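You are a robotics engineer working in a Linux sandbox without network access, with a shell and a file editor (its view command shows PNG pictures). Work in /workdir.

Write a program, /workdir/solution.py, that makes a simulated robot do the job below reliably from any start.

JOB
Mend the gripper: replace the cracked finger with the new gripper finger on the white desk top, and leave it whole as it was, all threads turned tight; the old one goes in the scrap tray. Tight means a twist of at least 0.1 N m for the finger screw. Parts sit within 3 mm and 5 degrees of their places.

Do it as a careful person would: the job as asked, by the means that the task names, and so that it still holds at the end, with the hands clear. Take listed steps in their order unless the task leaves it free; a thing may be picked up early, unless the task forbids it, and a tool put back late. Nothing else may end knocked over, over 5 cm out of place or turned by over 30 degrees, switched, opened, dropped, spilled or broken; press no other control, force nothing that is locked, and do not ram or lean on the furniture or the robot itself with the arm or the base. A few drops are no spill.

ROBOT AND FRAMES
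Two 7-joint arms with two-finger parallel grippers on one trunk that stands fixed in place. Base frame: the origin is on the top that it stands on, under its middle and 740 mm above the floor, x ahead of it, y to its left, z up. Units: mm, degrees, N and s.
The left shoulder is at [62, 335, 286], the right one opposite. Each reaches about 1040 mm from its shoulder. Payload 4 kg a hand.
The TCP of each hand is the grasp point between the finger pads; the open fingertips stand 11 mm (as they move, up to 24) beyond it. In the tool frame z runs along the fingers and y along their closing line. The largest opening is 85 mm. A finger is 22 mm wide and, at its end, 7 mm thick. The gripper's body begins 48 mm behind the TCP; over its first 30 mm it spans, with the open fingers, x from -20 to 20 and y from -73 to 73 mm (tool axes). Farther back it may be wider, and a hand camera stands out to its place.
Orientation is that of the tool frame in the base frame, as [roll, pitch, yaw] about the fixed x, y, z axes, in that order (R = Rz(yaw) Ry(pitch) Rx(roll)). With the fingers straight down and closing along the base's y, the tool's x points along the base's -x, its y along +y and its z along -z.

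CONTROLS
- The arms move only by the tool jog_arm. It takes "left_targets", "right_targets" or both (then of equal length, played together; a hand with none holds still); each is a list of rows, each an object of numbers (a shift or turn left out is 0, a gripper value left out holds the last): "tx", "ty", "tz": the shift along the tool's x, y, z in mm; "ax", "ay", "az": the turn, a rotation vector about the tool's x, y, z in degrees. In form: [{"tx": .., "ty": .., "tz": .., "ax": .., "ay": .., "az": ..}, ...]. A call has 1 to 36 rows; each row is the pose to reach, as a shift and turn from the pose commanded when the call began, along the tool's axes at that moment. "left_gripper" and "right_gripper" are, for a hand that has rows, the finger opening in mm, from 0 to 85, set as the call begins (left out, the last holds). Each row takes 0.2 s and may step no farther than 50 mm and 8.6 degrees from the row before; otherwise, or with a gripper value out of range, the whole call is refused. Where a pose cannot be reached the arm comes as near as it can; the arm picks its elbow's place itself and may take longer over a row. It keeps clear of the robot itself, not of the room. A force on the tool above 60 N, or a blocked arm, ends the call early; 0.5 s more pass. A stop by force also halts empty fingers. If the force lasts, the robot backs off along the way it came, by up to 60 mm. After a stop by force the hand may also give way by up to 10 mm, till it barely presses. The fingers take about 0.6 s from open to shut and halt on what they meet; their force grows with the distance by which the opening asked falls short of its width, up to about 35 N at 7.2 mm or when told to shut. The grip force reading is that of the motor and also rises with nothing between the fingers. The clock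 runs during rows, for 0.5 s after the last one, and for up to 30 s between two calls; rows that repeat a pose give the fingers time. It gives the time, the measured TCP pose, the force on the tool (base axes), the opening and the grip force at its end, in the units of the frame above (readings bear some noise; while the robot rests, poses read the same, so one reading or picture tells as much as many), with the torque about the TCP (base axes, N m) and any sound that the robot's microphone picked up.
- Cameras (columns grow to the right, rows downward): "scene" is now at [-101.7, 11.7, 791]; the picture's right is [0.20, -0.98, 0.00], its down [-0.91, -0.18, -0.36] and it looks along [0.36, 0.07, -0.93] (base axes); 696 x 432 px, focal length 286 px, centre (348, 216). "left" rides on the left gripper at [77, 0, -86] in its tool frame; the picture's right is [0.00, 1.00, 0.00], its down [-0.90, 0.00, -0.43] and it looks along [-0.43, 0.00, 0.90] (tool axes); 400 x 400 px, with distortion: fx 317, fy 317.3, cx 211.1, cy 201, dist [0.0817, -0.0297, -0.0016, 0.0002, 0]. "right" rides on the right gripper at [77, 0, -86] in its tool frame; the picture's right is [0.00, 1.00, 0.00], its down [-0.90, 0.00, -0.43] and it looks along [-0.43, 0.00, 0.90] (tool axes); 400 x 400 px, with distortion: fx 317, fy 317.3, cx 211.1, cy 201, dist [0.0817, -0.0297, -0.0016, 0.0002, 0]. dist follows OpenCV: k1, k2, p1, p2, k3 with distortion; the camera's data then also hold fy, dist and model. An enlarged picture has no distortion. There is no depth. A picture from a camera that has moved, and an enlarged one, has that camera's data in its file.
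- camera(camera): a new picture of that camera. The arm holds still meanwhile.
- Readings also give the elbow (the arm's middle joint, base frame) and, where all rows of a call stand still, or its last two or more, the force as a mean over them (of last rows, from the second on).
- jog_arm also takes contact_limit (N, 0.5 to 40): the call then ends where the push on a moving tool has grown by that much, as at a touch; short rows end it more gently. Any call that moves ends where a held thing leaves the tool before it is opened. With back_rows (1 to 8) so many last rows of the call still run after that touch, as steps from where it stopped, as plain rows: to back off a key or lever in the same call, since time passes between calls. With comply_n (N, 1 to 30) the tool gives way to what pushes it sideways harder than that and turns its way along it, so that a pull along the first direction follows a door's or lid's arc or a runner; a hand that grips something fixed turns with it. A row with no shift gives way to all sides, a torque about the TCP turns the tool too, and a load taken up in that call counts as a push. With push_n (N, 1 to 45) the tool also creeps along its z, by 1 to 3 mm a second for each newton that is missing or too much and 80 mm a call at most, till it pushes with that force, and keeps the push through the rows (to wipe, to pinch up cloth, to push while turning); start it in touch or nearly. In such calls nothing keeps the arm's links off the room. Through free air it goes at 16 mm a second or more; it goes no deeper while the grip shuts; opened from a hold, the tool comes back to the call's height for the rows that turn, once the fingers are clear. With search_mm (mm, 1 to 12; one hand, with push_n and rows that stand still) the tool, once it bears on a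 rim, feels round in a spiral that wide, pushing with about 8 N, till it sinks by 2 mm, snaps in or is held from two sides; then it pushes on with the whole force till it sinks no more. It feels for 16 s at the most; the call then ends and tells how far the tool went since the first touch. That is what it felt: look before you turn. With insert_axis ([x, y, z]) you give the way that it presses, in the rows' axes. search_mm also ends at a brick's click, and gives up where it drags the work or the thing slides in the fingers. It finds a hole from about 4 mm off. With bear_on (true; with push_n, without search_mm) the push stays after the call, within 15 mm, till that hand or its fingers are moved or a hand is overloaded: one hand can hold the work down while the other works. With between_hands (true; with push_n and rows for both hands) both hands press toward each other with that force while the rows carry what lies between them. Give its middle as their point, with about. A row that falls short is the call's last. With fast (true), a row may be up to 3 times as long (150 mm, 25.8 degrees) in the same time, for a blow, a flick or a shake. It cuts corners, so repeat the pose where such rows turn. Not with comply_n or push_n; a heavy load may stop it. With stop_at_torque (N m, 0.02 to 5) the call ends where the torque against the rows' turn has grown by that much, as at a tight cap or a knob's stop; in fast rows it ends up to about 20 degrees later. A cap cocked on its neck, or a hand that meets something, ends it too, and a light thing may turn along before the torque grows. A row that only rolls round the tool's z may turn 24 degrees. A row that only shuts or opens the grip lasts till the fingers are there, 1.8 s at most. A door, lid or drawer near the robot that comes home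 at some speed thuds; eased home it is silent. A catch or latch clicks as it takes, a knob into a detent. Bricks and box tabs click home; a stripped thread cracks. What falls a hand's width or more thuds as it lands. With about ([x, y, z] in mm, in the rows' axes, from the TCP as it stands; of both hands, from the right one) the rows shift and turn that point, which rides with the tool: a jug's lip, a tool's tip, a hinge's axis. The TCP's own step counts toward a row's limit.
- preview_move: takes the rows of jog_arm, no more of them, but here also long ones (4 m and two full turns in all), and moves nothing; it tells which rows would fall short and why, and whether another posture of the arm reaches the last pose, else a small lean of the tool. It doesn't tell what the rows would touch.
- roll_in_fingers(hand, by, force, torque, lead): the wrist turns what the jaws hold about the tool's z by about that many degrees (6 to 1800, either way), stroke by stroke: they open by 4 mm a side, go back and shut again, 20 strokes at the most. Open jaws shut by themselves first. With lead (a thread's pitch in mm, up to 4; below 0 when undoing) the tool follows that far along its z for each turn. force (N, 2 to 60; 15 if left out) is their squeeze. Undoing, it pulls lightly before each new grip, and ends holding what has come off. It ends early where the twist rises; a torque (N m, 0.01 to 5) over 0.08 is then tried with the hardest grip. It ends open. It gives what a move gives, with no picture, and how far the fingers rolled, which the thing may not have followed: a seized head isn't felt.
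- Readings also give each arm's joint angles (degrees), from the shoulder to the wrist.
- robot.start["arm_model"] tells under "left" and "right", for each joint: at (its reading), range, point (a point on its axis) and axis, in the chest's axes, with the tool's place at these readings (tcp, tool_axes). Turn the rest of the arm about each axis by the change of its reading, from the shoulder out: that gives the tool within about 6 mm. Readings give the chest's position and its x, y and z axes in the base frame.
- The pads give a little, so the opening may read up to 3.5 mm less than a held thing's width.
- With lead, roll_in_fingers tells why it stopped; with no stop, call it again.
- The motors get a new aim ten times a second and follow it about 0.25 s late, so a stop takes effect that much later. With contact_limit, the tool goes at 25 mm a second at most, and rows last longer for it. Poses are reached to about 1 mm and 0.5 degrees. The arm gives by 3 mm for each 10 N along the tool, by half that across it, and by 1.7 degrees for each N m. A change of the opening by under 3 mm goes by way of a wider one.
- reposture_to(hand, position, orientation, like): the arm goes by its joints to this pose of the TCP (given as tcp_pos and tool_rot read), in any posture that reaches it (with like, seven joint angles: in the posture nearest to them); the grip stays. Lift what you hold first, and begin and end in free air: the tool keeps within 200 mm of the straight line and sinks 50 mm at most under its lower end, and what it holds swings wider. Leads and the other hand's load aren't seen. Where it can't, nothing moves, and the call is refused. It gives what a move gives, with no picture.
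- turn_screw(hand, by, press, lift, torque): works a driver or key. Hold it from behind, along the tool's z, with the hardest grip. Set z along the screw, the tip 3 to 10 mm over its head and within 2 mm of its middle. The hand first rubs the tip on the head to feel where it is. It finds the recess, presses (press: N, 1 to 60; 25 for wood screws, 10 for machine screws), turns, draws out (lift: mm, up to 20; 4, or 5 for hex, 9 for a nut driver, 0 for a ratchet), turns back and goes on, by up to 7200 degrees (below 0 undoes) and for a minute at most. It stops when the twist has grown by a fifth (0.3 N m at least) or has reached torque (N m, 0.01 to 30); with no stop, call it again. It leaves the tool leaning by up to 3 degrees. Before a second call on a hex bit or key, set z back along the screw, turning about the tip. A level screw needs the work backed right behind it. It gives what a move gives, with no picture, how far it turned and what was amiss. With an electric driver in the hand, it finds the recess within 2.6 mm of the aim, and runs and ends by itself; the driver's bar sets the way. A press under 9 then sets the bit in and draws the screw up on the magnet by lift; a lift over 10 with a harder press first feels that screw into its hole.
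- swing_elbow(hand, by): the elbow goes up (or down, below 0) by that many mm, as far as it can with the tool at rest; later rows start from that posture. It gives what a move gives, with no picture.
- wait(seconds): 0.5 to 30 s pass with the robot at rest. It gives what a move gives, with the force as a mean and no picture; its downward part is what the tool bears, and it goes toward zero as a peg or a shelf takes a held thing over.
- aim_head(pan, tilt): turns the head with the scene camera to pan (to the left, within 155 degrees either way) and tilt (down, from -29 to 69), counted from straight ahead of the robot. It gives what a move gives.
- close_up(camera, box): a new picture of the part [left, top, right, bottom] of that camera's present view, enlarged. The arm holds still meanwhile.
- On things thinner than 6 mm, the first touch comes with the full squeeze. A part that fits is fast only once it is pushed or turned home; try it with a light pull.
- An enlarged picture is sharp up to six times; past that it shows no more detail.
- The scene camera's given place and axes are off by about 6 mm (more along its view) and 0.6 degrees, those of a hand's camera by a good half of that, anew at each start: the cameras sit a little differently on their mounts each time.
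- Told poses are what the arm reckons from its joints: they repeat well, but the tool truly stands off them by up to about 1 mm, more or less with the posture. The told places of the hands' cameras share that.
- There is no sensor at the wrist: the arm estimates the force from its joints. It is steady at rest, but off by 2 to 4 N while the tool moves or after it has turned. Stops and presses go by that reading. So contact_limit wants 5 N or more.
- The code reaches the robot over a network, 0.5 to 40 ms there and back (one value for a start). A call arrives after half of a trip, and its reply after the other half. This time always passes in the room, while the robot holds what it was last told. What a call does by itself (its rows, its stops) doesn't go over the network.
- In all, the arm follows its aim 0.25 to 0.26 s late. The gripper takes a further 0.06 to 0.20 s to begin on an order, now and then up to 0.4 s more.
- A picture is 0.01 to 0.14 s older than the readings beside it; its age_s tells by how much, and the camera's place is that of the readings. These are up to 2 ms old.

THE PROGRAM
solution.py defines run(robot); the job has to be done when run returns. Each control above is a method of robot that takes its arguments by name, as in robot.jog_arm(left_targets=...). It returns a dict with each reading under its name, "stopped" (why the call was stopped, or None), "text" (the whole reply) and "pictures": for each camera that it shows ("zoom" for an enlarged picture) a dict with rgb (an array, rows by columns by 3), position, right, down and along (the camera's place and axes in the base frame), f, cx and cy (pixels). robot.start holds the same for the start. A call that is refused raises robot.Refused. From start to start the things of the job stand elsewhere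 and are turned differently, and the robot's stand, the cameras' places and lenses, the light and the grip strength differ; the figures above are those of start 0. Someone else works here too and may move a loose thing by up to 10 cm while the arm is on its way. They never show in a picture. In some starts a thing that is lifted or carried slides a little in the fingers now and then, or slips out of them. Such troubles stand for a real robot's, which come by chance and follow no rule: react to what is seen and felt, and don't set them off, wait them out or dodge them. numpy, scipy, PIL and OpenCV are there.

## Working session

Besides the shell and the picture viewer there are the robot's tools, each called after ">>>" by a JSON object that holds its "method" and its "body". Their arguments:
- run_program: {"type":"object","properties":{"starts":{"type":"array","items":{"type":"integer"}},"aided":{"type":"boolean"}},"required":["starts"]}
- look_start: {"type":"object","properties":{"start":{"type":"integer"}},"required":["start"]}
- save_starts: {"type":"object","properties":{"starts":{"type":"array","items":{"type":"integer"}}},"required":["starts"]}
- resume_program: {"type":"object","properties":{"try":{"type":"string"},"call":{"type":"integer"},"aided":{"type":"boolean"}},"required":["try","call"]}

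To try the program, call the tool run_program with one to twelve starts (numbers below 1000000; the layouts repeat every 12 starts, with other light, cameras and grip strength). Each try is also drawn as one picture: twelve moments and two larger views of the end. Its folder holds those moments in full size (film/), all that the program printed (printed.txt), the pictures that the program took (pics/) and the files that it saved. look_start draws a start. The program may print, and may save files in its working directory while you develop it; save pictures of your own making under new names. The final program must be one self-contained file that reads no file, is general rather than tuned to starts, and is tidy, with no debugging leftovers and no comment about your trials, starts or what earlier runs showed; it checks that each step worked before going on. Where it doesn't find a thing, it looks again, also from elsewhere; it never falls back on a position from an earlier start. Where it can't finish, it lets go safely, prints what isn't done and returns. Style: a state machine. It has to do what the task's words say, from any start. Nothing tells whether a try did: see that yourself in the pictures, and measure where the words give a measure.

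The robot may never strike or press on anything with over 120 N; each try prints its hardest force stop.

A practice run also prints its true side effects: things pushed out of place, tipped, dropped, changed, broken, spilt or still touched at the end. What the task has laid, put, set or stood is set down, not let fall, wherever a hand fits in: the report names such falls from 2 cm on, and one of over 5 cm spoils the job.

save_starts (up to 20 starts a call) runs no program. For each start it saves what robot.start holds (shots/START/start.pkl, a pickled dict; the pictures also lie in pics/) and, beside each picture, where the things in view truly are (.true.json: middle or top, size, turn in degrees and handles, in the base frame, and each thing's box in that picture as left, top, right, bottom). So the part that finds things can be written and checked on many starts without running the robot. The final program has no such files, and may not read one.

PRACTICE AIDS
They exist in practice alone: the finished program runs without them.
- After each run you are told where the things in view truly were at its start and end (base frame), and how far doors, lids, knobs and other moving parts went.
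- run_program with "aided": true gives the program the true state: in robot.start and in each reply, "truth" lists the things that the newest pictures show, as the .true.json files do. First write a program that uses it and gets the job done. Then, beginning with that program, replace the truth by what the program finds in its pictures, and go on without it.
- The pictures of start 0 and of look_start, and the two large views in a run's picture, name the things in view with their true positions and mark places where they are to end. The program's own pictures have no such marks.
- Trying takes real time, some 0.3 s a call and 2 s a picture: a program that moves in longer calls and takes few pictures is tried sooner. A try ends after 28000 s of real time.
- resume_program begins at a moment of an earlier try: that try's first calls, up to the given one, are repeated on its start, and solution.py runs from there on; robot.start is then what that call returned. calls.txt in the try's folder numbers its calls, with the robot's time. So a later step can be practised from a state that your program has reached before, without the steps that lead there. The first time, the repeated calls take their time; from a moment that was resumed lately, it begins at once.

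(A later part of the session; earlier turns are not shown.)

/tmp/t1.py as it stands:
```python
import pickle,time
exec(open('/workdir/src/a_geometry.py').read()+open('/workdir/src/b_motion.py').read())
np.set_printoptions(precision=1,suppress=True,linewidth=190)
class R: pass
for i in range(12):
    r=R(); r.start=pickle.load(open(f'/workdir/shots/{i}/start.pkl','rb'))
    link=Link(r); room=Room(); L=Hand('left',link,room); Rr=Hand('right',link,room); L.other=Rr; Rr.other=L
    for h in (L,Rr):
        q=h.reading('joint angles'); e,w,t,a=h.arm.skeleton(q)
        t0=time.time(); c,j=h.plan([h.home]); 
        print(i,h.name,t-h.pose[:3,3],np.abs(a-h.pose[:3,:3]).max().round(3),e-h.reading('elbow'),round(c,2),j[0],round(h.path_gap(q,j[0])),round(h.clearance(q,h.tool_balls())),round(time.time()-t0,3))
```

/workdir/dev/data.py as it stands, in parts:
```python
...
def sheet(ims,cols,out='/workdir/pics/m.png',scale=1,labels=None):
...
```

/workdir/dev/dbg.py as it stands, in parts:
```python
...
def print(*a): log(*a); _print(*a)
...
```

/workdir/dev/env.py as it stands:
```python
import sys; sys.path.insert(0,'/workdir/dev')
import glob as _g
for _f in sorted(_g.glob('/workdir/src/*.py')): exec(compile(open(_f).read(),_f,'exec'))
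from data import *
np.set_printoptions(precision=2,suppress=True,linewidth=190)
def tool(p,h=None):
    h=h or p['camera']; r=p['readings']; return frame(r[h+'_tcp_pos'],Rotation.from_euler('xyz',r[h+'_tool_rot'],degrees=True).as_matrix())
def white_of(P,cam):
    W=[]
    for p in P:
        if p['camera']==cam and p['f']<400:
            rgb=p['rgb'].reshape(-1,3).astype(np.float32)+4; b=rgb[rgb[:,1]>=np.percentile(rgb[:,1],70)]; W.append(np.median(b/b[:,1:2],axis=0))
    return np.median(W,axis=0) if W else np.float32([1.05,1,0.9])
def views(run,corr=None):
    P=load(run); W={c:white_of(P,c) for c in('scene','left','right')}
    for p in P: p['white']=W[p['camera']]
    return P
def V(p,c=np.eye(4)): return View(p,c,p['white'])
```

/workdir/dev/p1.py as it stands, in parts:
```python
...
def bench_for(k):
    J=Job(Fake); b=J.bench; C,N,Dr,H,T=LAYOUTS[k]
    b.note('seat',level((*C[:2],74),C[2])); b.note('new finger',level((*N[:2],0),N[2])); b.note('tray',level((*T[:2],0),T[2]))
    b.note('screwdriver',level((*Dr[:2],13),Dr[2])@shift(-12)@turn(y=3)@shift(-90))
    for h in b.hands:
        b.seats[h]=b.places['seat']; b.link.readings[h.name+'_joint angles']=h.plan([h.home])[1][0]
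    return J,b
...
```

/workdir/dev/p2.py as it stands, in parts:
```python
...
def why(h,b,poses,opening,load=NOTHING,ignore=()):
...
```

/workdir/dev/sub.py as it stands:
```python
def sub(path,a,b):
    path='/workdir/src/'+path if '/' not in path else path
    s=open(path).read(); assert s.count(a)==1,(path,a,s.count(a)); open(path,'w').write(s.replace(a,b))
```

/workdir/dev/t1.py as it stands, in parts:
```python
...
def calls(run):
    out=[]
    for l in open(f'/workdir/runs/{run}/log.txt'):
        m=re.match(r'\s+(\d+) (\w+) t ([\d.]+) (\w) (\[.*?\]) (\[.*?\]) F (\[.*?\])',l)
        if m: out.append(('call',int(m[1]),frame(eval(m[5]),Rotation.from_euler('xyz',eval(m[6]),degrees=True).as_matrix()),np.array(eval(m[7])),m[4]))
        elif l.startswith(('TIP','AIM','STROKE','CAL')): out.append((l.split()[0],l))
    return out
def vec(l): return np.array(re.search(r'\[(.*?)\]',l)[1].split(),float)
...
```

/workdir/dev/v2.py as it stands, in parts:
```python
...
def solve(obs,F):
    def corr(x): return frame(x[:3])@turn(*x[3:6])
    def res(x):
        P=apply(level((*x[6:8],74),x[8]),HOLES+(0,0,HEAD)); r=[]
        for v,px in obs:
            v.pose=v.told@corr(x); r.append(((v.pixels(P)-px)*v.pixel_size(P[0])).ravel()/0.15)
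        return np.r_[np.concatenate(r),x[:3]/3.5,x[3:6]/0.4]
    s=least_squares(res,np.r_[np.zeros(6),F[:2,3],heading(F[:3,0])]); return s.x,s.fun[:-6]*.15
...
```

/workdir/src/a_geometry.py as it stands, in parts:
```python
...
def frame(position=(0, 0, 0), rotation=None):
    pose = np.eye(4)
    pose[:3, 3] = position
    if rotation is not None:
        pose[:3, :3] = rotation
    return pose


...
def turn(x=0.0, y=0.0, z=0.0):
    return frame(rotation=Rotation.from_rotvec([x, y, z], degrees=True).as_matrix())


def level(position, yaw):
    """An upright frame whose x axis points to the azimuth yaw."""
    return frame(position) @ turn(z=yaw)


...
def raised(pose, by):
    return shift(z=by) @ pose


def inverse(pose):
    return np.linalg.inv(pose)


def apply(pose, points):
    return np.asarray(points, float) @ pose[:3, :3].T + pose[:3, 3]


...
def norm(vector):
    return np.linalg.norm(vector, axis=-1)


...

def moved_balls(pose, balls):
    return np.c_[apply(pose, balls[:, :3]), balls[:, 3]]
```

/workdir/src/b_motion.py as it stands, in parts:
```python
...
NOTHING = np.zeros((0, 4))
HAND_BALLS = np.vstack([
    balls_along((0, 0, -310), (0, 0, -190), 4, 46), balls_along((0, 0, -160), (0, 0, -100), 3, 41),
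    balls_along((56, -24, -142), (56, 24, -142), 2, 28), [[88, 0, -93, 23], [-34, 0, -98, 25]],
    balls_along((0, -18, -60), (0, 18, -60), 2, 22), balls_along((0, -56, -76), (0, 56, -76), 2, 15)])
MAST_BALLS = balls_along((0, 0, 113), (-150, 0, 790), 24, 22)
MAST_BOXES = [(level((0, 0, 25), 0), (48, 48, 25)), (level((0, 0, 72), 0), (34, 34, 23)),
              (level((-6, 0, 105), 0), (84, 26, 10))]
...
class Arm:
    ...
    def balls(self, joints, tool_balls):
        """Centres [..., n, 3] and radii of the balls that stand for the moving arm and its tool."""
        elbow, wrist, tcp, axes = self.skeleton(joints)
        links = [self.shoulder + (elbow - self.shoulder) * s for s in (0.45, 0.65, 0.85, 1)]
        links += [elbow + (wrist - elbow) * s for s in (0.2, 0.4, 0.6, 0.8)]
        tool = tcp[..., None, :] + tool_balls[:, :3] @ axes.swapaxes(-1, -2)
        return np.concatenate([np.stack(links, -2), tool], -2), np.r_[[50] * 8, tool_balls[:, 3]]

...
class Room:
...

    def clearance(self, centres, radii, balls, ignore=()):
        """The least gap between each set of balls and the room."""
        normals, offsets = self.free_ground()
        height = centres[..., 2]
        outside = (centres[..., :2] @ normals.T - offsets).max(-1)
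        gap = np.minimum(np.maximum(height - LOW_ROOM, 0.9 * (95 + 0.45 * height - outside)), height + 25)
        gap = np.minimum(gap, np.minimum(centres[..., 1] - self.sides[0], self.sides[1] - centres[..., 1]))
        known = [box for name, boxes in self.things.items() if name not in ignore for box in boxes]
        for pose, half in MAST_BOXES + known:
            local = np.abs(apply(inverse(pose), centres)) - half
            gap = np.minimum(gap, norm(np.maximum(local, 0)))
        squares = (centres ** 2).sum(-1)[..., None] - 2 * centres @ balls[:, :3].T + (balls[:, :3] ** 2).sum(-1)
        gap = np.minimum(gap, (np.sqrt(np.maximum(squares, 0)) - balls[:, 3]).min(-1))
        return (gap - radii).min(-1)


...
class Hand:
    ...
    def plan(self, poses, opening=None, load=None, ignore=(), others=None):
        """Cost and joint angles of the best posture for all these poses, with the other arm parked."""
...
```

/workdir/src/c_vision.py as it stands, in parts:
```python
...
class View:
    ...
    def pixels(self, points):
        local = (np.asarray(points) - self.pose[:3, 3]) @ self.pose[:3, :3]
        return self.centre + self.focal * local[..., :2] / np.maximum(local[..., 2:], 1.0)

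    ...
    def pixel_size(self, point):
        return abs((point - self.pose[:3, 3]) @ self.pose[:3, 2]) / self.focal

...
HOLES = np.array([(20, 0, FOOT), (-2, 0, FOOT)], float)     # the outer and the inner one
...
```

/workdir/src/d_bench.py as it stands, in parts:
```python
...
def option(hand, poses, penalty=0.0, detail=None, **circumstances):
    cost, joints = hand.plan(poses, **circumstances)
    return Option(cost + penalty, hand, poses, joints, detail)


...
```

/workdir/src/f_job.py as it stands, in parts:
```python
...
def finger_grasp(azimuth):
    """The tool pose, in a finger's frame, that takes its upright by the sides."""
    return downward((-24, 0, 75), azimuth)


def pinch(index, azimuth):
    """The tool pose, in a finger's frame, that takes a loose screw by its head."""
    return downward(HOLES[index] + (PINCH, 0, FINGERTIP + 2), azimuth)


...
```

View /workdir/pics/m.png

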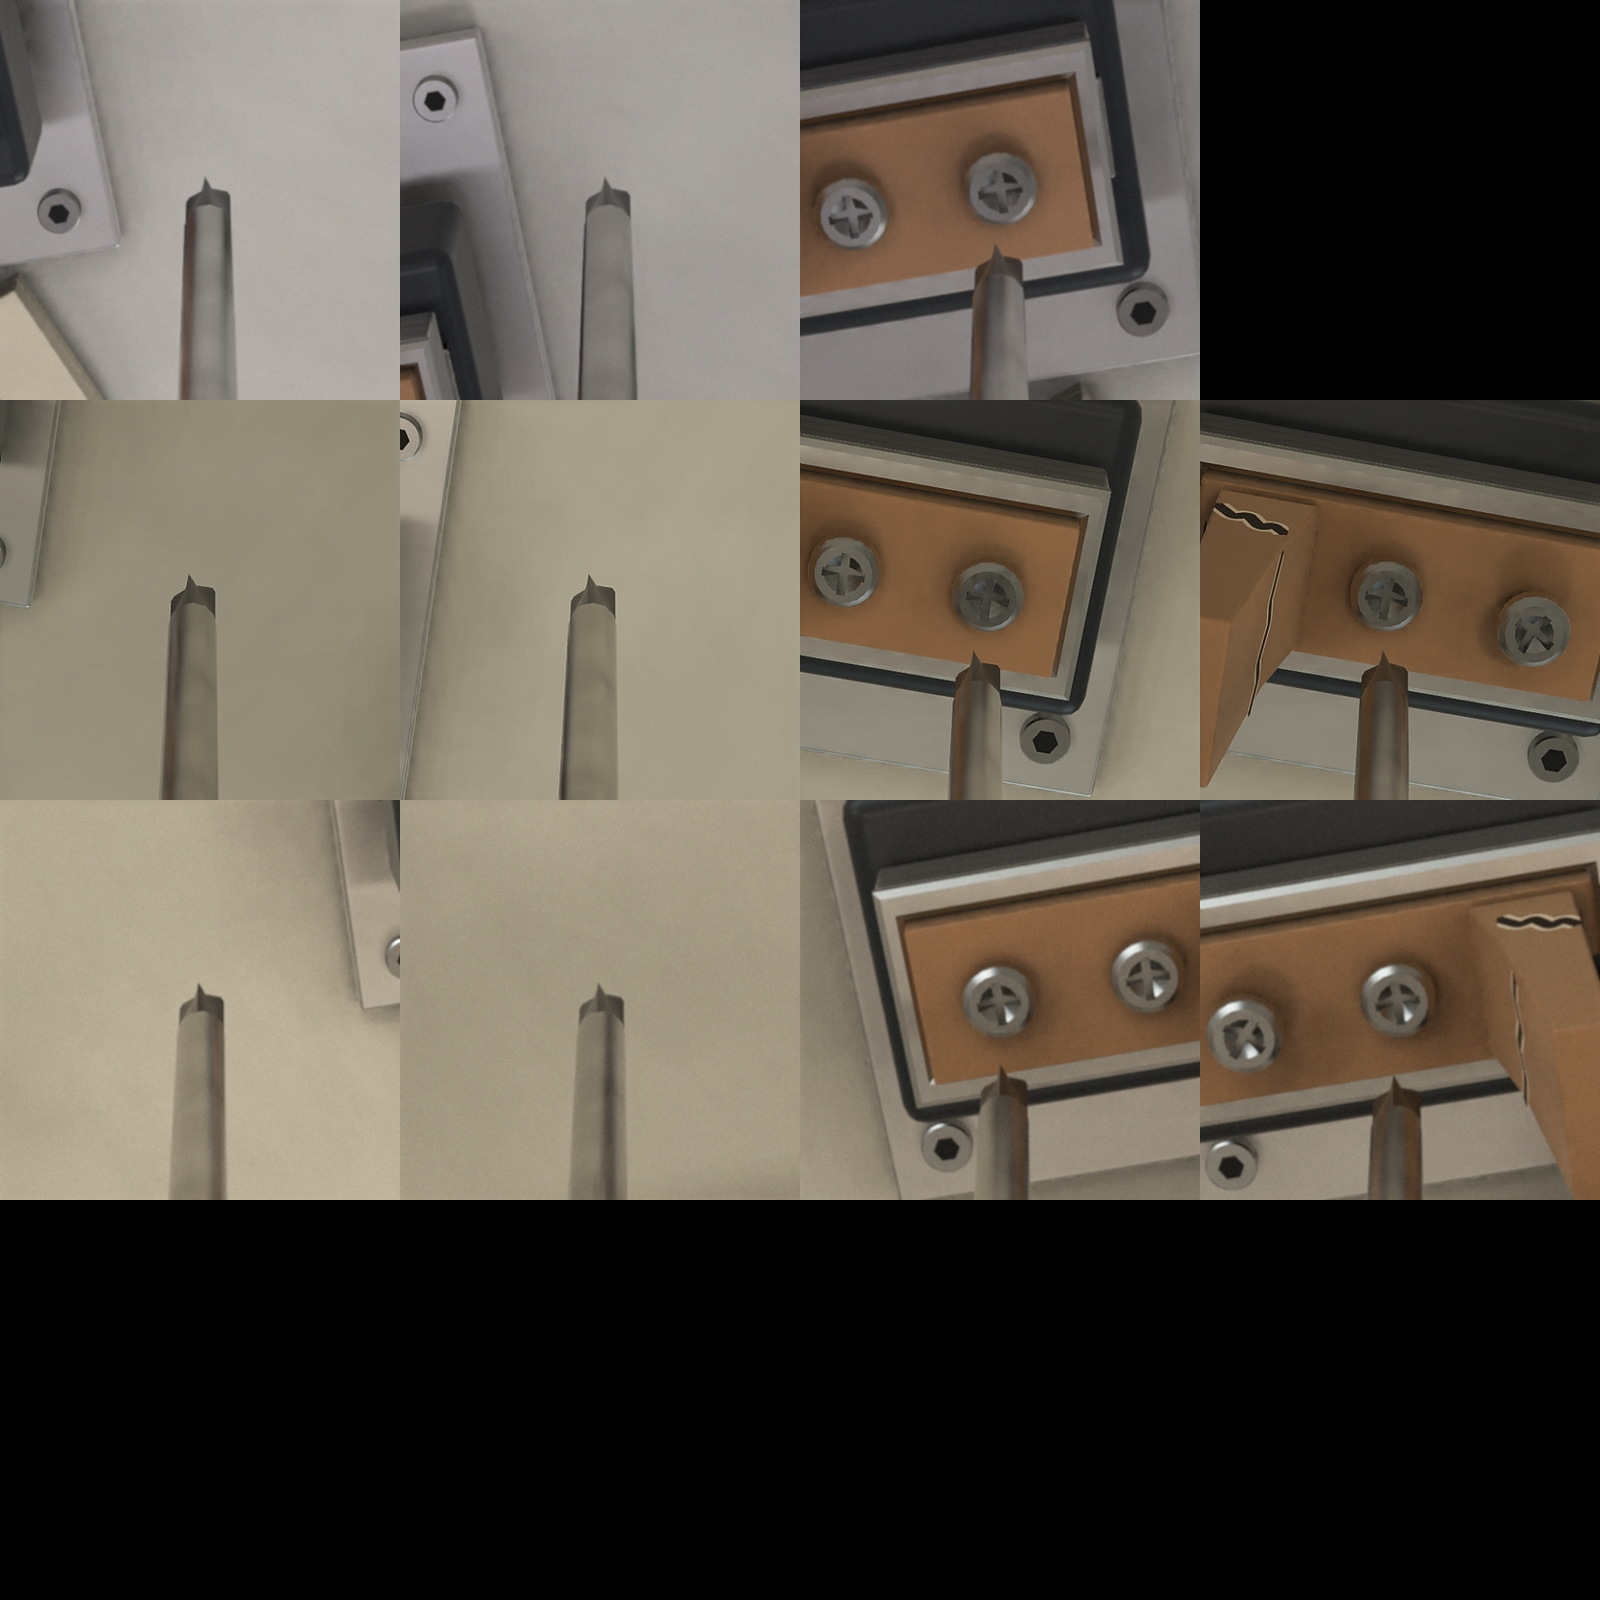

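```bash
cd /workdir; cat > /tmp/a.py <<'E'
import sys
exec(open('/workdir/dev/t1.py').read().split('for run in sys')[0])
ims=[]
for r in ('038_start37','038_start43','038_start47'):
    C=calls(r); corr={}
    for c in C:
        if c[0]=='CAL' and 'None' not in c[1]:
            v=np.array(re.findall(r'\[(.*?)\]',c[1])[1].split(),float); corr[c[1].split()[1]]=frame(v[:3])@turn(*v[3:])
        if c[0]=='TIP': tip=vec(c[1])
    P=views(r); Q=[p for p in P if p['tag']=='undo_screws']
    row=[]
    for p in Q[:4]:
        v=V(p,corr[p['camera']]); T=tool(p); u=v.pixels(apply(T,tip)); s=v.pixel_size(apply(T,tip))
        k=25*s
        M=np.array([[k,0,150-k*u[0]],[0,k,150-k*u[1]]]); im=cv2.warpAffine(p['rgb'],M,(300,300),flags=cv2.INTER_CUBIC)
        cv2.drawMarker(im,(150,150),(255,0,0),0,150); row.append(im)
    ims+=row+[np.zeros((300,300,3),np.uint8)]*(4-len(row))
    seats={};rows=[]
    for i,c in enumerate(C):
        if c[0]=='CAL' and 'None' not in c[1]: seats[c[1].split()[1][0]]=level(vec(c[1]),float(c[1].split('yaw')[1].split()[0]))
        if c[0]=='TIP': h=C[i-1][4]
        if c[0]=='AIM': place=apply(seats[h],HOLES[int(c[1].split()[1])]+vec(c[1])); print(r,c[1].strip())
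        if c[0]=='STROKE':
            A,B=C[i-2][2],C[i-1][2]; a,b=apply(A,tip)-place,apply(B,tip)-place
            e=np.linalg.solve(A[:2,:2]-B[:2,:2],(b-a)[:2]); pp=a[:2]+A[:2,:2]@e
            print('   ',a,b,'e',e,'p',pp,'F',C[i-2][3],C[i-1][3])
sheet(ims,4)
E
python3 /tmp/a.py | awk 'NR<14 || NR>50'
```

```text
038_start37 AIM 0 [ 0.27 -0.33  0.  ]
    [0.43 0.55 1.6 ] [ 1.13 -0.34  0.91] e [ 0.5  -0.56] p [1.16 0.41] F [-0.7 -0.7  7.7] [ 0.3 -1.2  3.9]
    [0.25 0.62 0.9 ] [ 1.02 -0.14  1.51] e [ 0.41 -0.59] p [0.96 0.58] F [-1.1 -0.5  5.1] [ 1.1 -1.7  8.5]
    [0.25 0.55 2.1 ] [ 1.23 -0.77  1.61] e [ 0.75 -0.79] p [1.31 0.32] F [-1.8 -1.2  8.4] [0.3 0.2 5.6]
    [0.67 0.02 2.  ] [ 1.46 -0.32  1.61] e [ 0.14 -0.55] p [1.21 0.19] F [-1.  -0.7  7.7] [ 1.3 -1.4  4.5]
    [ 0.39 -0.29  1.5 ] [ 1.59 -0.42  1.81] e [-0.05 -0.79] p [1.05 0.17] F [-0.9 -1.   6. ] [1.6 0.  5.8]
    [ 0.47 -0.18  1.8 ] [ 1.71 -0.21  2.11] e [-0.12 -0.82] p [1.1  0.35] F [-0.2 -1.   6.8] [ 1.1 -3.3  8.3]
    [ 0.5  -0.14  1.91] [ 1.81 -0.17  2.21] e [-0.13 -0.86] p [1.17 0.41] F [-0.1 -0.4  6.8] [ 1.8 -1.   5.4]
    [ 0.48 -0.35  2.11] [ 1.83 -0.14  2.51] e [-0.29 -0.86] p [1.06 0.34] F [-1.7 -1.7  6.7] [ 0.8 -1.2  7.4]
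    [ 0.82 -1.09  2.51] [ 2.17 -0.06  2.81] e [-0.83 -0.76] p [1.04 0.02] F [ 0.  -1.   7.6] [ 2.4 -0.6  8.4]
    [ 1.05 -1.15  2.61] [2.43 0.27 3.01] e [-1.08 -0.74] p [1.12 0.16] F [-0.7 -0.6  7.1] [ 2.4 -1.6  8.4]
    [ 0.68 -0.75  2.81] [2.05 0.3  3.21] e [-0.85 -0.78] p [0.9  0.38] F [-1.2 -2.3  7.6] [ 1.9 -0.4  7.1]
    [ 0.75 -0.95  3.11] [2.24 0.14 3.31] e [-0.88 -0.85] p [1.02 0.24] F [ 0.9 -0.2  6. ] [ 2.5 -1.4  7.1]
    [0.44 0.8  2.9 ] [0.87 1.44 2.11] e [-0.37 -0.35] p [0.37 1.31] F [0.7 0.7 9. ] [-1.   1.1  5.9]
    [0.57 0.89 3.3 ] [0.75 1.67 2.61] e [-0.49 -0.21] p [0.32 1.36] F [-0.6 -0.3  9.5] [-0.6  2.2  6.3]
    [0.27 0.69 3.6 ] [0.87 1.81 2.9 ] e [-0.66 -0.53] p [0.08 1.51] F [-0.2  0.1 10.1] [-0.2  2.9  6.6]
    [0.16 0.66 3.7 ] [0.96 1.37 3.01] e [-0.37 -0.6 ] p [0.25 1.36] F [-0.2 -1.2 10.4] [-0.7 -0.3  7.7]
    [0.47 0.69 3.9 ] [0.74 1.83 3.41] e [-0.72 -0.31] p [0.1  1.38] F [ 0.  -0.3  9. ] [0.6 0.2 6.7]
    [0.28 0.95 4.2 ] [0.73 1.26 3.41] e [-0.16 -0.33] p [0.37 1.3 ] F [ 0.3 -1.1 10.4] [0.6 1.8 6.6]
    [-0.13  0.42  3.3 ] [1.32 1.34 3.7 ] e [-0.44 -1.05] p [0.19 1.51] F [-1.  -0.8  9.4] [-0.3  0.3  5.6]
    [0.22 0.76 4.4 ] [0.89 1.13 3.91] e [-0.16 -0.48] p [0.4  1.24] F [-1.8  0.2  9.2] [0.  1.1 8.3]
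    [0.17 0.59 4.9 ] [1.06 1.37 4.11] e [-0.41 -0.67] p [0.27 1.37] F [-0.2 -0.3 10.8] [1.5 0.7 6. ]
    [-0.02  0.45  5.  ] [1.   1.3  4.51] e [-0.44 -0.76] p [0.12 1.32] F [-0.7 -1.5  9.9] [0.3 1.  7.6]
    [0.1  0.47 5.3 ] [1.09 1.43 4.61] e [-0.51 -0.76] p [0.18 1.39] F [ 0.3 -0.9 10.7] [-0.4 -0.3  7. ]
    [0.28 0.62 4.6 ] [1.   1.4  4.91] e [-0.43 -0.56] p [0.3  1.32] F [ 0.1 -1.8  7.2] [-0.3  0.1  8.4]
    [0.27 0.39 5.9 ] [0.89 1.43 5.01] e [-0.61 -0.53] p [0.12 1.18] F [-1.1  0.1  9.8] [0.4 0.1 6.3]
    [0.27 0.49 6.  ] [0.95 1.25 5.21] e [-0.42 -0.54] p [0.28 1.17] F [-1.  -0.7  9.8] [0.6 0.3 6. ]
    [ 0.31 -0.3   5.2 ] [1.12 0.99 5.21] e [-0.75 -0.68] p [0.15 0.7 ] F [ 0.1 -0.5  8.1] [0.5 1.  6.7]
038_start47 AIM 0 [ 0.36 -0.92  0.  ]
    [-1.17 -1.63  2.  ] [-0.05 -0.22  1.3 ] e [-1.05 -0.57] p [-1.23 -0.44] F [-0.3  0.   8.7] [0.1 3.7 6.3]
    [-1.5  -1.48  1.2 ] [-0.24 -0.34  1.4 ] e [-0.89 -0.69] p [-1.37 -0.36] F [-0.2  0.7  4.9] [-0.6  1.8  6.1]
    [-1.33 -1.92  2.5 ] [ 0.09 -0.13  1.6 ] e [-1.33 -0.73] p [-1.41 -0.4 ] F [-2.1  0.8  6.7] [0.6 1.2 9.3]
    [-1.04 -1.71  1.7 ] [ 0.29 -0.33  2.1 ] e [-1.06 -0.71] p [-0.98 -0.45] F [-1.3  0.5  5.3] [-1.   2.1  8.6]
    [-1.36 -2.31  2.9 ] [-0.04 -0.24  2.3 ] e [-1.5  -0.63] p [-1.61 -0.7 ] F [-1.3  2.8  8.5] [-2.1  1.3  5.9]
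    [-1.23 -2.07  3.1 ] [-0.1  -0.36  2.5 ] e [-1.24 -0.54] p [-1.41 -0.72] F [-1.2  0.3  8.6] [0.2 2.4 4.6]
    [-1.12 -2.04  3.3 ] [ 0.18 -0.3   2.69] e [-1.29 -0.65] p [-1.24 -0.6 ] F [-0.2  1.   8. ] [-1.4  0.5  6.7]
    [-1.39 -2.2   3.6 ] [ 0.21 -0.09  2.8 ] e [-1.56 -0.8 ] p [-1.51 -0.45] F [-2.2  1.7  7.6] [-0.8  1.2  6.9]
    [-1.37 -2.3   3.7 ] [ 0.2  -0.26  3.1 ] e [-1.52 -0.78] p [-1.47 -0.6 ] F [-3.1  0.8  8.4] [-0.6  2.6  7.2]
    [-1.33 -2.29  4.1 ] [0.48 0.2  3.49] e [-1.83 -0.9 ] p [-1.51 -0.26] F [-1.8  0.7  9.5] [-1.2  1.9  9.3]
    [-1.27 -2.11  4.3 ] [ 0.26 -0.24  3.8 ] e [-1.39 -0.78] p [-1.31 -0.51] F [-0.5  2.7  8.1] [-0.5  1.8  6.6]
    [-1.17 -2.41  4.8 ] [-0.02 -0.1   3.99] e [-1.63 -0.48] p [-1.6  -0.76] F [-1.4  1.   6.6] [0.3 0.7 5.4]
    [-1.16 -2.18  4.8 ] [ 0.28 -0.1   4.19] e [-1.52 -0.7 ] p [-1.34 -0.51] F [-1.2  0.8  9.5] [-1.   1.5  6.1]
    [-1.3  -2.44  4.9 ] [ 0.07 -0.27  4.49] e [-1.57 -0.64] p [-1.56 -0.76] F [-0.9  1.9  8.6] [-1.   1.3  5.6]
    [-1.4  -2.15  5.1 ] [ 0.11 -0.19  4.8 ] e [-1.45 -0.76] p [-1.5  -0.51] F [-1.6  1.2  8. ] [-0.1  0.9  5.7]
    [-1.36 -2.38  5.6 ] [ 0.35 -0.21  4.89] e [-1.61 -0.87] p [-1.45 -0.55] F [-1.7  0.7  7.8] [0.9 2.3 6. ]
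    [-1.29 -2.2   5.8 ] [0.34 0.02 5.29] e [-1.63 -0.81] p [-1.44 -0.38] F [-2.4  1.7  7. ] [-0.5  1.3  5.2]
    [-1.32 -2.46  6.11] [0.33 0.05 5.6 ] e [-1.83 -0.79] p [-1.59 -0.49] F [-1.6  0.2  8.2] [1.5 2.  6.6]
    [-1.19 -2.62  6.2 ] [ 0.42 -0.53  5.3 ] e [-1.56 -0.81] p [-1.3  -0.87] F [-1.3  1.1  8.6] [-0.4  1.7  6.3]
    [-1.02 -0.63  8.4 ] [-1.13  0.1   8.4 ] e [-0.47  0.15] p [-1.39 -0.31] F [-0.9  3.5 12.8] [-2.1  4.4 13.6]
    [-1.21 -2.41  6.2 ] [ 0.49 -0.53  5.5 ] e [-1.42 -0.9 ] p [-1.18 -0.73] F [-0.6  1.2  8.3] [-1.2  2.4  3.7]
038_start47 AIM 1 [ 0.42 -1.21  0.  ]
    [-1.55 -2.72  2.11] [ 0.49 -0.19  1.  ] e [-1.89 -1.04] p [-1.64 -0.56] F [-2.2  0.9  6.7] [1.3 2.5 7.1]
    [-1.51 -2.78  1.  ] [0.31 0.06 1.29] e [-2.07 -0.87] p [-1.85 -0.57] F [-1.8  1.2  4.7] [0.5 1.9 5.3]
    [-1.5  -2.61  1.3 ] [0.38 0.05 1.7 ] e [-1.95 -0.93] p [-1.72 -0.46] F [-0.5  0.2  5.3] [-2.1  0.9  9.5]
    [-1.33 -2.61  2.6 ] [ 0.35 -0.06  1.69] e [-1.86 -0.8 ] p [-1.6 -0.6] F [-2.6  0.5  6. ] [-0.3  3.   5.6]
    [-0.92 -0.85  4.8 ] [-1.31  0.52  4.9 ] e [-0.85  0.42] p [-1.71 -0.34] F [-0.3  2.6 12.3] [-2.2  4.1 14.4]
    [-1.2  -2.78  3.71] [0.29 0.02 2.3 ] e [-1.99 -0.66] p [-1.66 -0.73] F [-1.5 -1.7  2. ] [-0.7  2.6  1.1]
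    [-1.42 -2.78  2.1 ] [ 0.36 -0.19  2.7 ] e [-1.9  -0.87] p [-1.66 -0.71] F [-1.4 -0.3  4.6] [-1.3  2.5  6.7]
    [-1.36 -3.2   3.4 ] [0.35 0.24 2.9 ] e [-2.44 -0.71] p [-2.   -0.74] F [-0.8  2.   8.1] [-0.3  2.1  3.8]
```

View /workdir/pics/m.png

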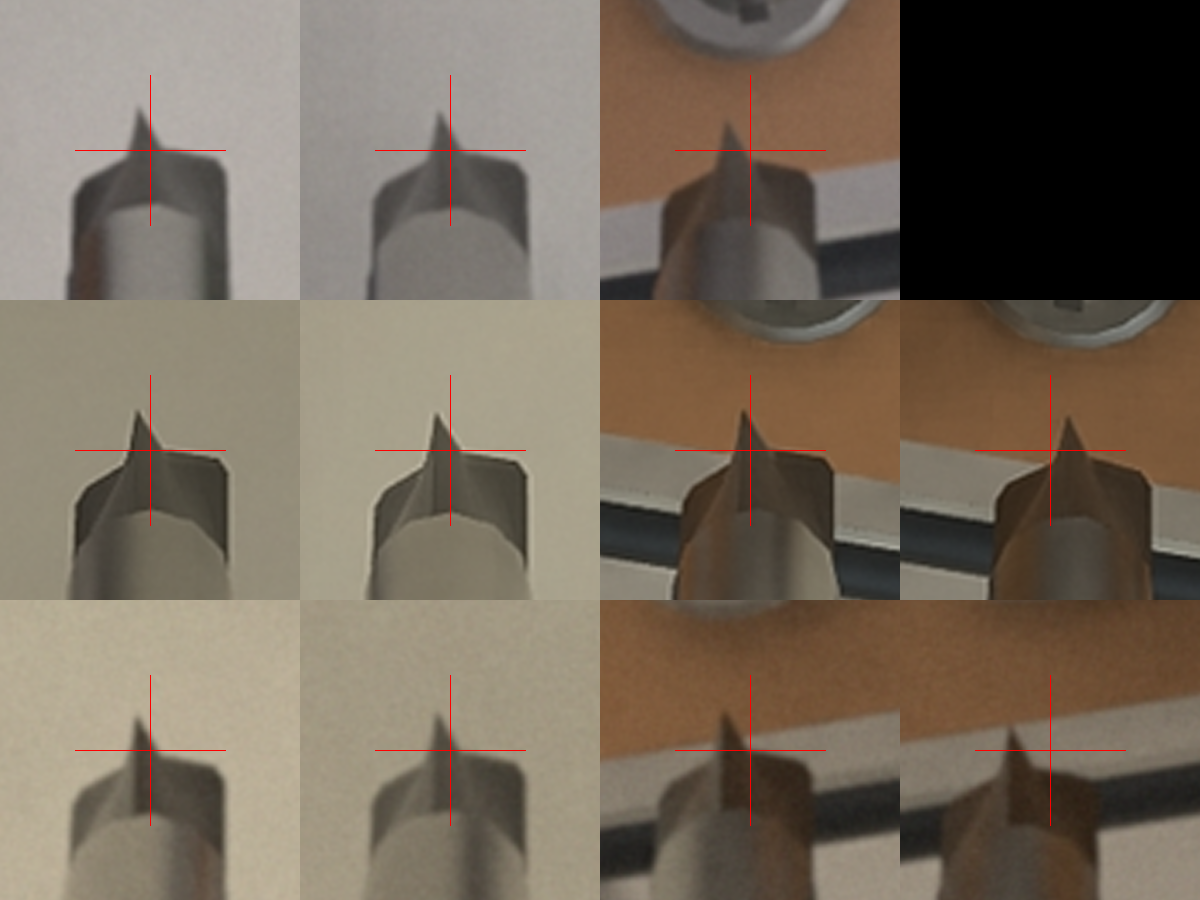

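```bash
cd /workdir; for r in 37 43 47; do echo $r; grep -B1 "^STROKE" runs/038_start$r/log.txt | grep -o "q \[.*\]" | awk 'NR%5==1' | cut -c1-50; grep "like" runs/038_start$r/log.txt | tail -1 | grep -o "like.*"; done
cat > /tmp/a.py <<'E'
exec(open('/workdir/dev/p2.py').read().split("if __name__=='__main__':\n  for k in (3")[0])
for k in range(12):
    J,b=bench_for(k); tray=b.places['tray']
    for h in b.hands:
        seat=b.seats[h]; out=[]
        for az in (0,180):
            g=finger_grasp(az)
            s=option(h,[raised(seat@g,80),seat@g,seat@pinch(0,az),seat@pinch(1,az)],opening=44,load=NOTHING,ignore=['seat'])
            t=min((option(h,[raised(pl@g,130),pl@g,pl@pinch(0,az)],opening=44,load=NOTHING,ignore=['tray'],detail=sw) for sw in range(0,360,30) for pl in [level((*tray[:2,3],4),sw)]),key=lambda o:o.cost)
            n=b.places['new finger']; f=option(h,[raised(n@g,130),n@g],opening=44,load=NOTHING,ignore=['new finger'])
            out.append('az%d seat %.1f tray %.1f new %.1f |'%(az,s.cost,t.cost,f.cost))
        print(k,h.name[0],*out)
E
python3 /tmp/a.py
```

```text
37
q [0, 3, -63, 119, 3, 60, -26]
q [-12, 25, -96, 118, 27, 67, -57]
q [-9, 33, -102, 118, 34, 72, -68]
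q [-8, 35, -103, 118, 35, 74, -70]
q [-8, 35, -103, 118, 36, 74, -70]
like [-6, -7, -62, 107, -7, 76, -64]  
43
q [74, -9, 7, 128, 1, 61, -9]
q [69, -9, 2, 128, 0, 62, -8]
q [64, -9, -2, 128, -1, 62, -6]
q [60, -9, -5, 128, -1, 62, -6]
q [55, -10, -9, 128, -2, 62, -5]
q [51, -6, -16, 125, -2, 61, -6]
q [44, -7, -21, 125, -3, 61, -5]
q [42, -7, -23, 125, -3, 61, -5]
q [38, -7, -27, 125, -4, 62, -4]
like [68, -12, 0, 115, 0, 78, -58]  
47
q [64, -4, -12, 124, -2, 60, -114]
q [48, -3, -26, 123, -3, 60, -112]
q [41, -4, -33, 122, -3, 60, -111]
q [41, -4, -33, 122, -3, 61, -112]
q [49, -4, -26, 123, -3, 61, -113]
q [48, 0, -29, 119, -1, 61, -116]
like [79, -7, 0, 110, 0, 76, -69]  
0 l az0 seat 2.6 tray 0.0 new 0.8 | az180 seat 2.0 tray 0.0 new 0.0 |
0 r az0 seat 0.8 tray inf new inf | az180 seat 1.9 tray inf new inf |
1 l az0 seat 0.0 tray inf new inf | az180 seat 0.7 tray inf new inf |
1 r az0 seat 0.9 tray 0.0 new 0.7 | az180 seat 0.6 tray 0.0 new 0.0 |
2 l az0 seat 0.9 tray 0.1 new 2.1 | az180 seat 2.1 tray 0.1 new 2.1 |
2 r az0 seat inf tray 0.0 new inf | az180 seat inf tray 0.0 new inf |
3 l az0 seat 0.9 tray 0.1 new 0.0 | az180 seat 2.1 tray 0.1 new 0.0 |
3 r az0 seat inf tray 0.0 new 1.3 | az180 seat inf tray 0.0 new 0.2 |
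4 l az0 seat 0.0 tray 1.6 new inf | az180 seat 0.9 tray 1.6 new inf |
4 r az0 seat inf tray 0.0 new inf | az180 seat inf tray 0.0 new inf |
5 l az0 seat 0.0 tray inf new inf | az180 seat 0.7 tray inf new inf |
5 r az0 seat 0.9 tray 0.0 new 0.5 | az180 seat 0.6 tray 0.0 new 0.5 |
6 l az0 seat 0.0 tray 0.4 new 1.0 | az180 seat 0.9 tray 0.4 new 1.1 |
6 r az0 seat inf tray 0.0 new 0.6 | az180 seat inf tray 0.0 new 0.0 |
7 l az0 seat 0.0 tray inf new inf | az180 seat 1.0 tray inf new inf |
7 r az0 seat inf tray 0.0 new inf | az180 seat inf tray 0.0 new inf |
8 l az0 seat 0.1 tray 0.0 new inf | az180 seat 0.0 tray 0.0 new inf |
8 r az0 seat 0.1 tray 0.1 new 0.0 | az180 seat 0.4 tray 0.1 new 0.7 |
9 l az0 seat 0.0 tray inf new inf | az180 seat 0.7 tray inf new inf |
9 r az0 seat 0.9 tray 0.0 new 0.4 | az180 seat 0.6 tray 0.0 new 0.4 |
10 l az0 seat 2.6 tray 0.1 new 0.4 | az180 seat 2.0 tray 0.1 new 0.2 |
10 r az0 seat 0.8 tray inf new 1.6 | az180 seat 1.9 tray inf new 2.1 |
11 l az0 seat 2.6 tray 0.0 new 0.0 | az180 seat 2.0 tray 0.0 new 0.1 |
11 r az0 seat 0.8 tray inf new 1.0 | az180 seat 1.9 tray inf new 0.3 |
```

```bash
cd /workdir; cat > /tmp/a.py <<'E'
exec(open('/workdir/dev/p2.py').read().split("if __name__=='__main__':\n  for k in (3")[0])
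for k in (4,7,6,2,3,5,9,1):
    J,b=bench_for(k); tray=b.places['tray']
    if k==4: print(b.hands[0].arm.limits.tolist(), b.hands[0].arm.shoulder,b.hands[1].arm.shoulder)
    print(k,LAYOUTS[k])
    for h in b.hands:
        seat=b.seats[h]
        for az in (0,180):
            g=finger_grasp(az); n=b.places['new finger']
            for name,poses,ig in (('seatF',[seat@g],['seat']),('seatP',[seat@pinch(0,az),seat@pinch(1,az)],['seat']),('new',[raised(n@g,130),n@g],['new finger'])):
                if not np.isfinite(h.plan(poses,opening=44,load=NOTHING,ignore=ig)[0]): print('   ',h.name[0],az,name,*why(h,b,poses,44,ignore=ig))
E
python3 /tmp/a.py | sed 's/np.float64//g' | cut -c1-220
```

```text
[[-175.0, 175.0], [-126.0, 126.0], [-175.0, 175.0], [2.0, 145.0], [-175.0, 175.0], [-117.0, 117.0], [-175.0, 175.0]] [ 60.1 329.8 285.9] [  60.1 -330.2  285.9]
4 ((190, -169, -90), (113, 12, -32), (261, -330, -7), (13, -127, -108), (238, 148, -106))
    l 0 new cost inf strain 0.3 [((-14.0), 'mastb2', (1, 33)), ((22.0), 'mastb0', (1, 29)), ((24.0), 'mastb1', (1, 33))] [ 84.  24.   0. 131.   0.  25. -52.]
    l 180 new cost inf strain 0.3 [((-14.0), 'mastb2', (1, 27)), ((14.0), 'mast', (1, 15)), ((22.0), 'mastb0', (1, 25))] [ 67.  26. -22. 131.  21.  27. 106.]
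    r 0 seatP cost inf strain inf [((54.0), 'own', (0, 16)), ((111.0), 'desk', (1, 23)), ((114.0), 'screwdriver0', (0, 31))] [  51.   10.    0.  145.    0.   26. -141.]
    r 0 new cost inf strain 0.1 [((-14.0), 'mastb2', (1, 33)), ((22.0), 'mastb0', (1, 29)), ((24.0), 'mastb1', (1, 33))] [  85.   28.    0.  122.    0.   30. -117.]
    r 180 seatP cost inf strain inf [((90.0), 'own', (0, 18)), ((111.0), 'desk', (1, 23)), ((114.0), 'screwdriver0', (0, 23))] [ 51.  10.   0. 145.   0.  26.  39.]
    r 180 new cost inf strain 0.1 [((-14.0), 'mastb2', (1, 27)), ((14.0), 'mast', (1, 15)), ((22.0), 'mastb0', (1, 25))] [ 85.  28.   0. 122.   0.  30.  63.]
7 ((140, -119, -90), (83, 78, -1), (91, -221, 4), (12, -115, -110), (208, 186, -101))
    l 0 new cost inf strain 1.5 [((-2.0), 'mastb2', (1, 33)), ((6.0), 'mastb0', (1, 29)), ((11.0), 'mastb1', (1, 33))] [ 90.  20.   0. 140.   0.  20. -89.]
    l 180 new cost inf strain 1.5 [((-2.0), 'mastb2', (1, 27)), ((6.0), 'mastb0', (1, 25)), ((11.0), 'mastb1', (1, 27))] [ 90.  20.   0. 140.   0.  20.  91.]
    r 0 seatP cost inf strain inf [((53.0), 'own', (0, 17)), ((80.0), 'screwdriver0', (0, 25)), ((84.0), 'mastb2', (1, 33))] [  69.   11.    0.  142.    0.   27. -159.]
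    r 0 new cost inf strain 0.0 [((-2.0), 'mastb2', (1, 33)), ((6.0), 'mastb0', (1, 29)), ((11.0), 'mastb1', (1, 33))] [ 90.  32.   0. 112.   0.  35. -91.]
    r 180 seatP cost inf strain inf [((80.0), 'screwdriver0', (0, 29)), ((83.0), 'mastb2', (1, 17)), ((97.0), 'own', (0, 18))] [ 69.  11.   0. 142.   0.  27.  21.]
    r 180 new cost inf strain 0.0 [((-2.0), 'mastb2', (1, 27)), ((6.0), 'mastb0', (1, 25)), ((11.0), 'mastb1', (1, 27))] [ 90.  32.   0. 112.   0.  35.  89.]
6 ((190, -169, -90), (126, 57, -124), (226, -271, -25), (19, -166, -121), (253, 94, 113))
    r 0 seatP cost inf strain inf [((54.0), 'own', (0, 16)), ((58.0), 'screwdriver0', (0, 31)), ((111.0), 'desk', (1, 23))] [  51.   10.    0.  145.    0.   26. -141.]
    r 180 seatP cost inf strain inf [((58.0), 'screwdriver0', (0, 23)), ((90.0), 'own', (0, 18)), ((111.0), 'desk', (1, 23))] [ 51.  10.   0. 145.   0.  26.  39.]
2 ((190, -269, -90), (116, -109, -176), (189, -438, -2), (82, -191, -54), (246, 14, -85))
    r 0 seatF cost inf strain inf [((30.0), 'own', (0, 16)), ((131.0), 'new finger0', (0, 29)), ((152.0), 'desk', (0, 23))] [-147.    6. -180.  147.    0.   39. -123.]
    r 0 seatP cost inf strain inf [((17.0), 'own', (0, 22)), ((111.0), 'desk', (0, 23)), ((132.0), 'screwdriver0', (0, 31))] [  25.    2.    0.  154.    0.   23. -115.]
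    r 0 new cost inf strain inf [((10.0), 'seat1', (1, 23)), ((20.0), 'seat2', (1, 24)), ((26.0), 'seat4', (1, 21))] [ 70.  19.   0. 143.   0.  18. 114.]
    r 180 seatF cost inf strain inf [((47.0), 'own', (0, 21)), ((131.0), 'new finger0', (0, 25)), ((152.0), 'desk', (0, 23))] [-147.    6. -180.  147.    0.   39.   57.]
    r 180 seatP cost inf strain inf [((17.0), 'own', (0, 21)), ((111.0), 'desk', (1, 31)), ((128.0), 'new finger0', (1, 17))] [ 25.   2.  -0. 154.   0.  23.  65.]
    r 180 new cost inf strain inf [((10.0), 'seat1', (1, 31)), ((20.0), 'seat2', (1, 32)), ((26.0), 'seat4', (1, 22))] [ 70.  19.   0. 143.   0.  18. -66.]
3 ((190, -269, -90), (309, -158, -145), (110, -446, -23), (76, -143, -81), (211, 25, 62))
    r 0 seatF cost inf strain inf [((30.0), 'own', (0, 16)), ((106.0), 'new finger0', (0, 23)), ((152.0), 'desk', (0, 23))] [-147.    6. -180.  147.    0.   39. -123.]
    r 0 seatP cost inf strain inf [((17.0), 'own', (0, 22)), ((105.0), 'new finger0', (1, 23)), ((111.0), 'desk', (0, 23))] [  25.    2.    0.  154.    0.   23. -115.]
    r 180 seatF cost inf strain inf [((47.0), 'own', (0, 21)), ((106.0), 'new finger0', (0, 31)), ((152.0), 'desk', (0, 23))] [-147.    6. -180.  147.    0.   39.   57.]
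    r 180 seatP cost inf strain inf [((17.0), 'own', (0, 21)), ((105.0), 'new finger0', (1, 31)), ((111.0), 'desk', (1, 31))] [ 25.   2.  -0. 154.   0.  23.  65.]
5 ((190, -69, -90), (79, 186, -1), (239, -158, 26), (69, -147, -59), (242, 201, -80))
    l 0 new cost inf strain inf [((21.0), 'own', (0, 21)), ((79.0), 'desk', (1, 23)), ((95.0), 'funnel', (1, 27))] [ 92.  13.   0. 158.   0.   9. -91.]
    l 180 new cost inf strain inf [((21.0), 'own', (0, 22)), ((59.0), 'funnel', (1, 17)), ((79.0), 'desk', (1, 29))] [ 92.  13.   0. 158.   0.   9.  89.]
9 ((190, -69, -90), (98, 194, 15), (210, -186, -13), (91, 98, -104), (243, 173, -105))
    l 0 new cost inf strain inf [((21.0), 'own', (0, 21)), ((79.0), 'desk', (1, 23)), ((90.0), 'funnel', (1, 27))] [ 84.  13.   0. 158.   0.   9. -99.]
    l 180 new cost inf strain inf [((21.0), 'own', (0, 22)), ((64.0), 'funnel', (1, 17)), ((79.0), 'desk', (1, 23))] [ 84.  13.   0. 158.   0.   9.  81.]
1 ((190, -69, -90), (44, 112, -66), (209, -229, -33), (91, -64, -70), (213, 232, -92))
    l 0 new cost inf strain inf [((37.0), 'mastb2', (1, 17)), ((43.0), 'mast', (1, 16)), ((61.0), 'mastb1', (1, 17))] [ 98.  16.   0. 149.  -0.  14. -32.]
    l 180 new cost inf strain inf [((56.0), 'own', (1, 17)), ((65.0), 'mastb0', (1, 23)), ((70.0), 'mastb1', (1, 27))] [ 98.  16.   0. 149.   0.  14. 148.]
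```

```bash
cd /workdir; cp -r src /tmp/src_old; cat > /tmp/e.py <<'E'
exec(open('/workdir/dev/sub.py').read())
import re
# --- geometry
sub('a_geometry.py','''def moved_balls(pose, balls):
    return np.c_[apply(pose, balls[:, :3]), balls[:, 3]]
''','''def moved_balls(pose, balls):
    return np.c_[apply(pose, balls[:, :3]), balls[:, 3]]


def gap_to_boxes(points, boxes):
    """How far each point stands from the nearest of the (pose, half sizes)."""
    return np.min([norm(np.maximum(np.abs(apply(inverse(pose), points)) - half, 0)) for pose, half in boxes], axis=0)
''')
# --- motion
sub('b_motion.py','''    def clearance(self, centres, radii, balls, ignore=()):
        """The least gap between each set of balls and the room."""''','''    def boxes(self, but=()):
        return MAST_BOXES + [box for name, boxes in self.things.items() if name not in but for box in boxes]

    def clearance(self, centres, radii, balls, near=()):
        """The least gap between each set of balls and the room; fingers and load may touch the near things."""''')
sub('b_motion.py','''        known = [box for name, boxes in self.things.items() if name not in ignore for box in boxes]
        for pose, half in MAST_BOXES + known:
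            local = np.abs(apply(inverse(pose), centres)) - half
            gap = np.minimum(gap, norm(np.maximum(local, 0)))
''','''        for part, boxes in ((slice(BODY), self.boxes()), (slice(BODY, None), self.boxes(near))):
            gap[..., part] = np.minimum(gap[..., part], gap_to_boxes(centres[..., part, :], boxes))
''')
sub('b_motion.py','''MAST_BALLS = balls''','''BODY = 8 + len(HAND_BALLS)  # so many balls stand for an arm and its hand; those of fingers and load follow
MAST_BALLS = balls''')
for f in ('b_motion.py','e_driver.py'):
    p='/workdir/src/'+f; s=open(p).read(); open(p,'w').write(re.sub(r'\bignore\b','near',s))
E
python3 /tmp/e.py; grep -n "near" src/b_motion.py | head -30
```

```text
7:FINGERTIP = 24.0            # how far the nearly shut fingertips stand beyond the TCP
116:    def clearance(self, centres, radii, balls, near=()):
117:        """The least gap between each set of balls and the room; fingers and load may touch the near things."""
123:        for part, boxes in ((slice(BODY), self.boxes()), (slice(BODY, None), self.boxes(near))):
195:    def clearance(self, joints, tool_balls, others, near=()):
200:        return np.minimum(self.room.clearance(centres, radii, balls, near), (own.min(-1) - radii[8:]).min(-1))
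202:    def plan(self, poses, opening=None, load=None, near=(), others=None):
210:            gap = self.clearance(joints[:, usable], self.tool_balls(opening, load), others, near).min(0)
317:            near = start + share * (goal - start)
318:            pose = frame(*self.arm.skeleton(near)[2:])
320:            wishes += [(frame(np.multiply(inward, across) + (0, 0, up)) @ pose, near)
322:        for pose, near in wishes:
324:            cost = self.arm.strain(options) + np.nan_to_num(norm(options - near)) / 30
```

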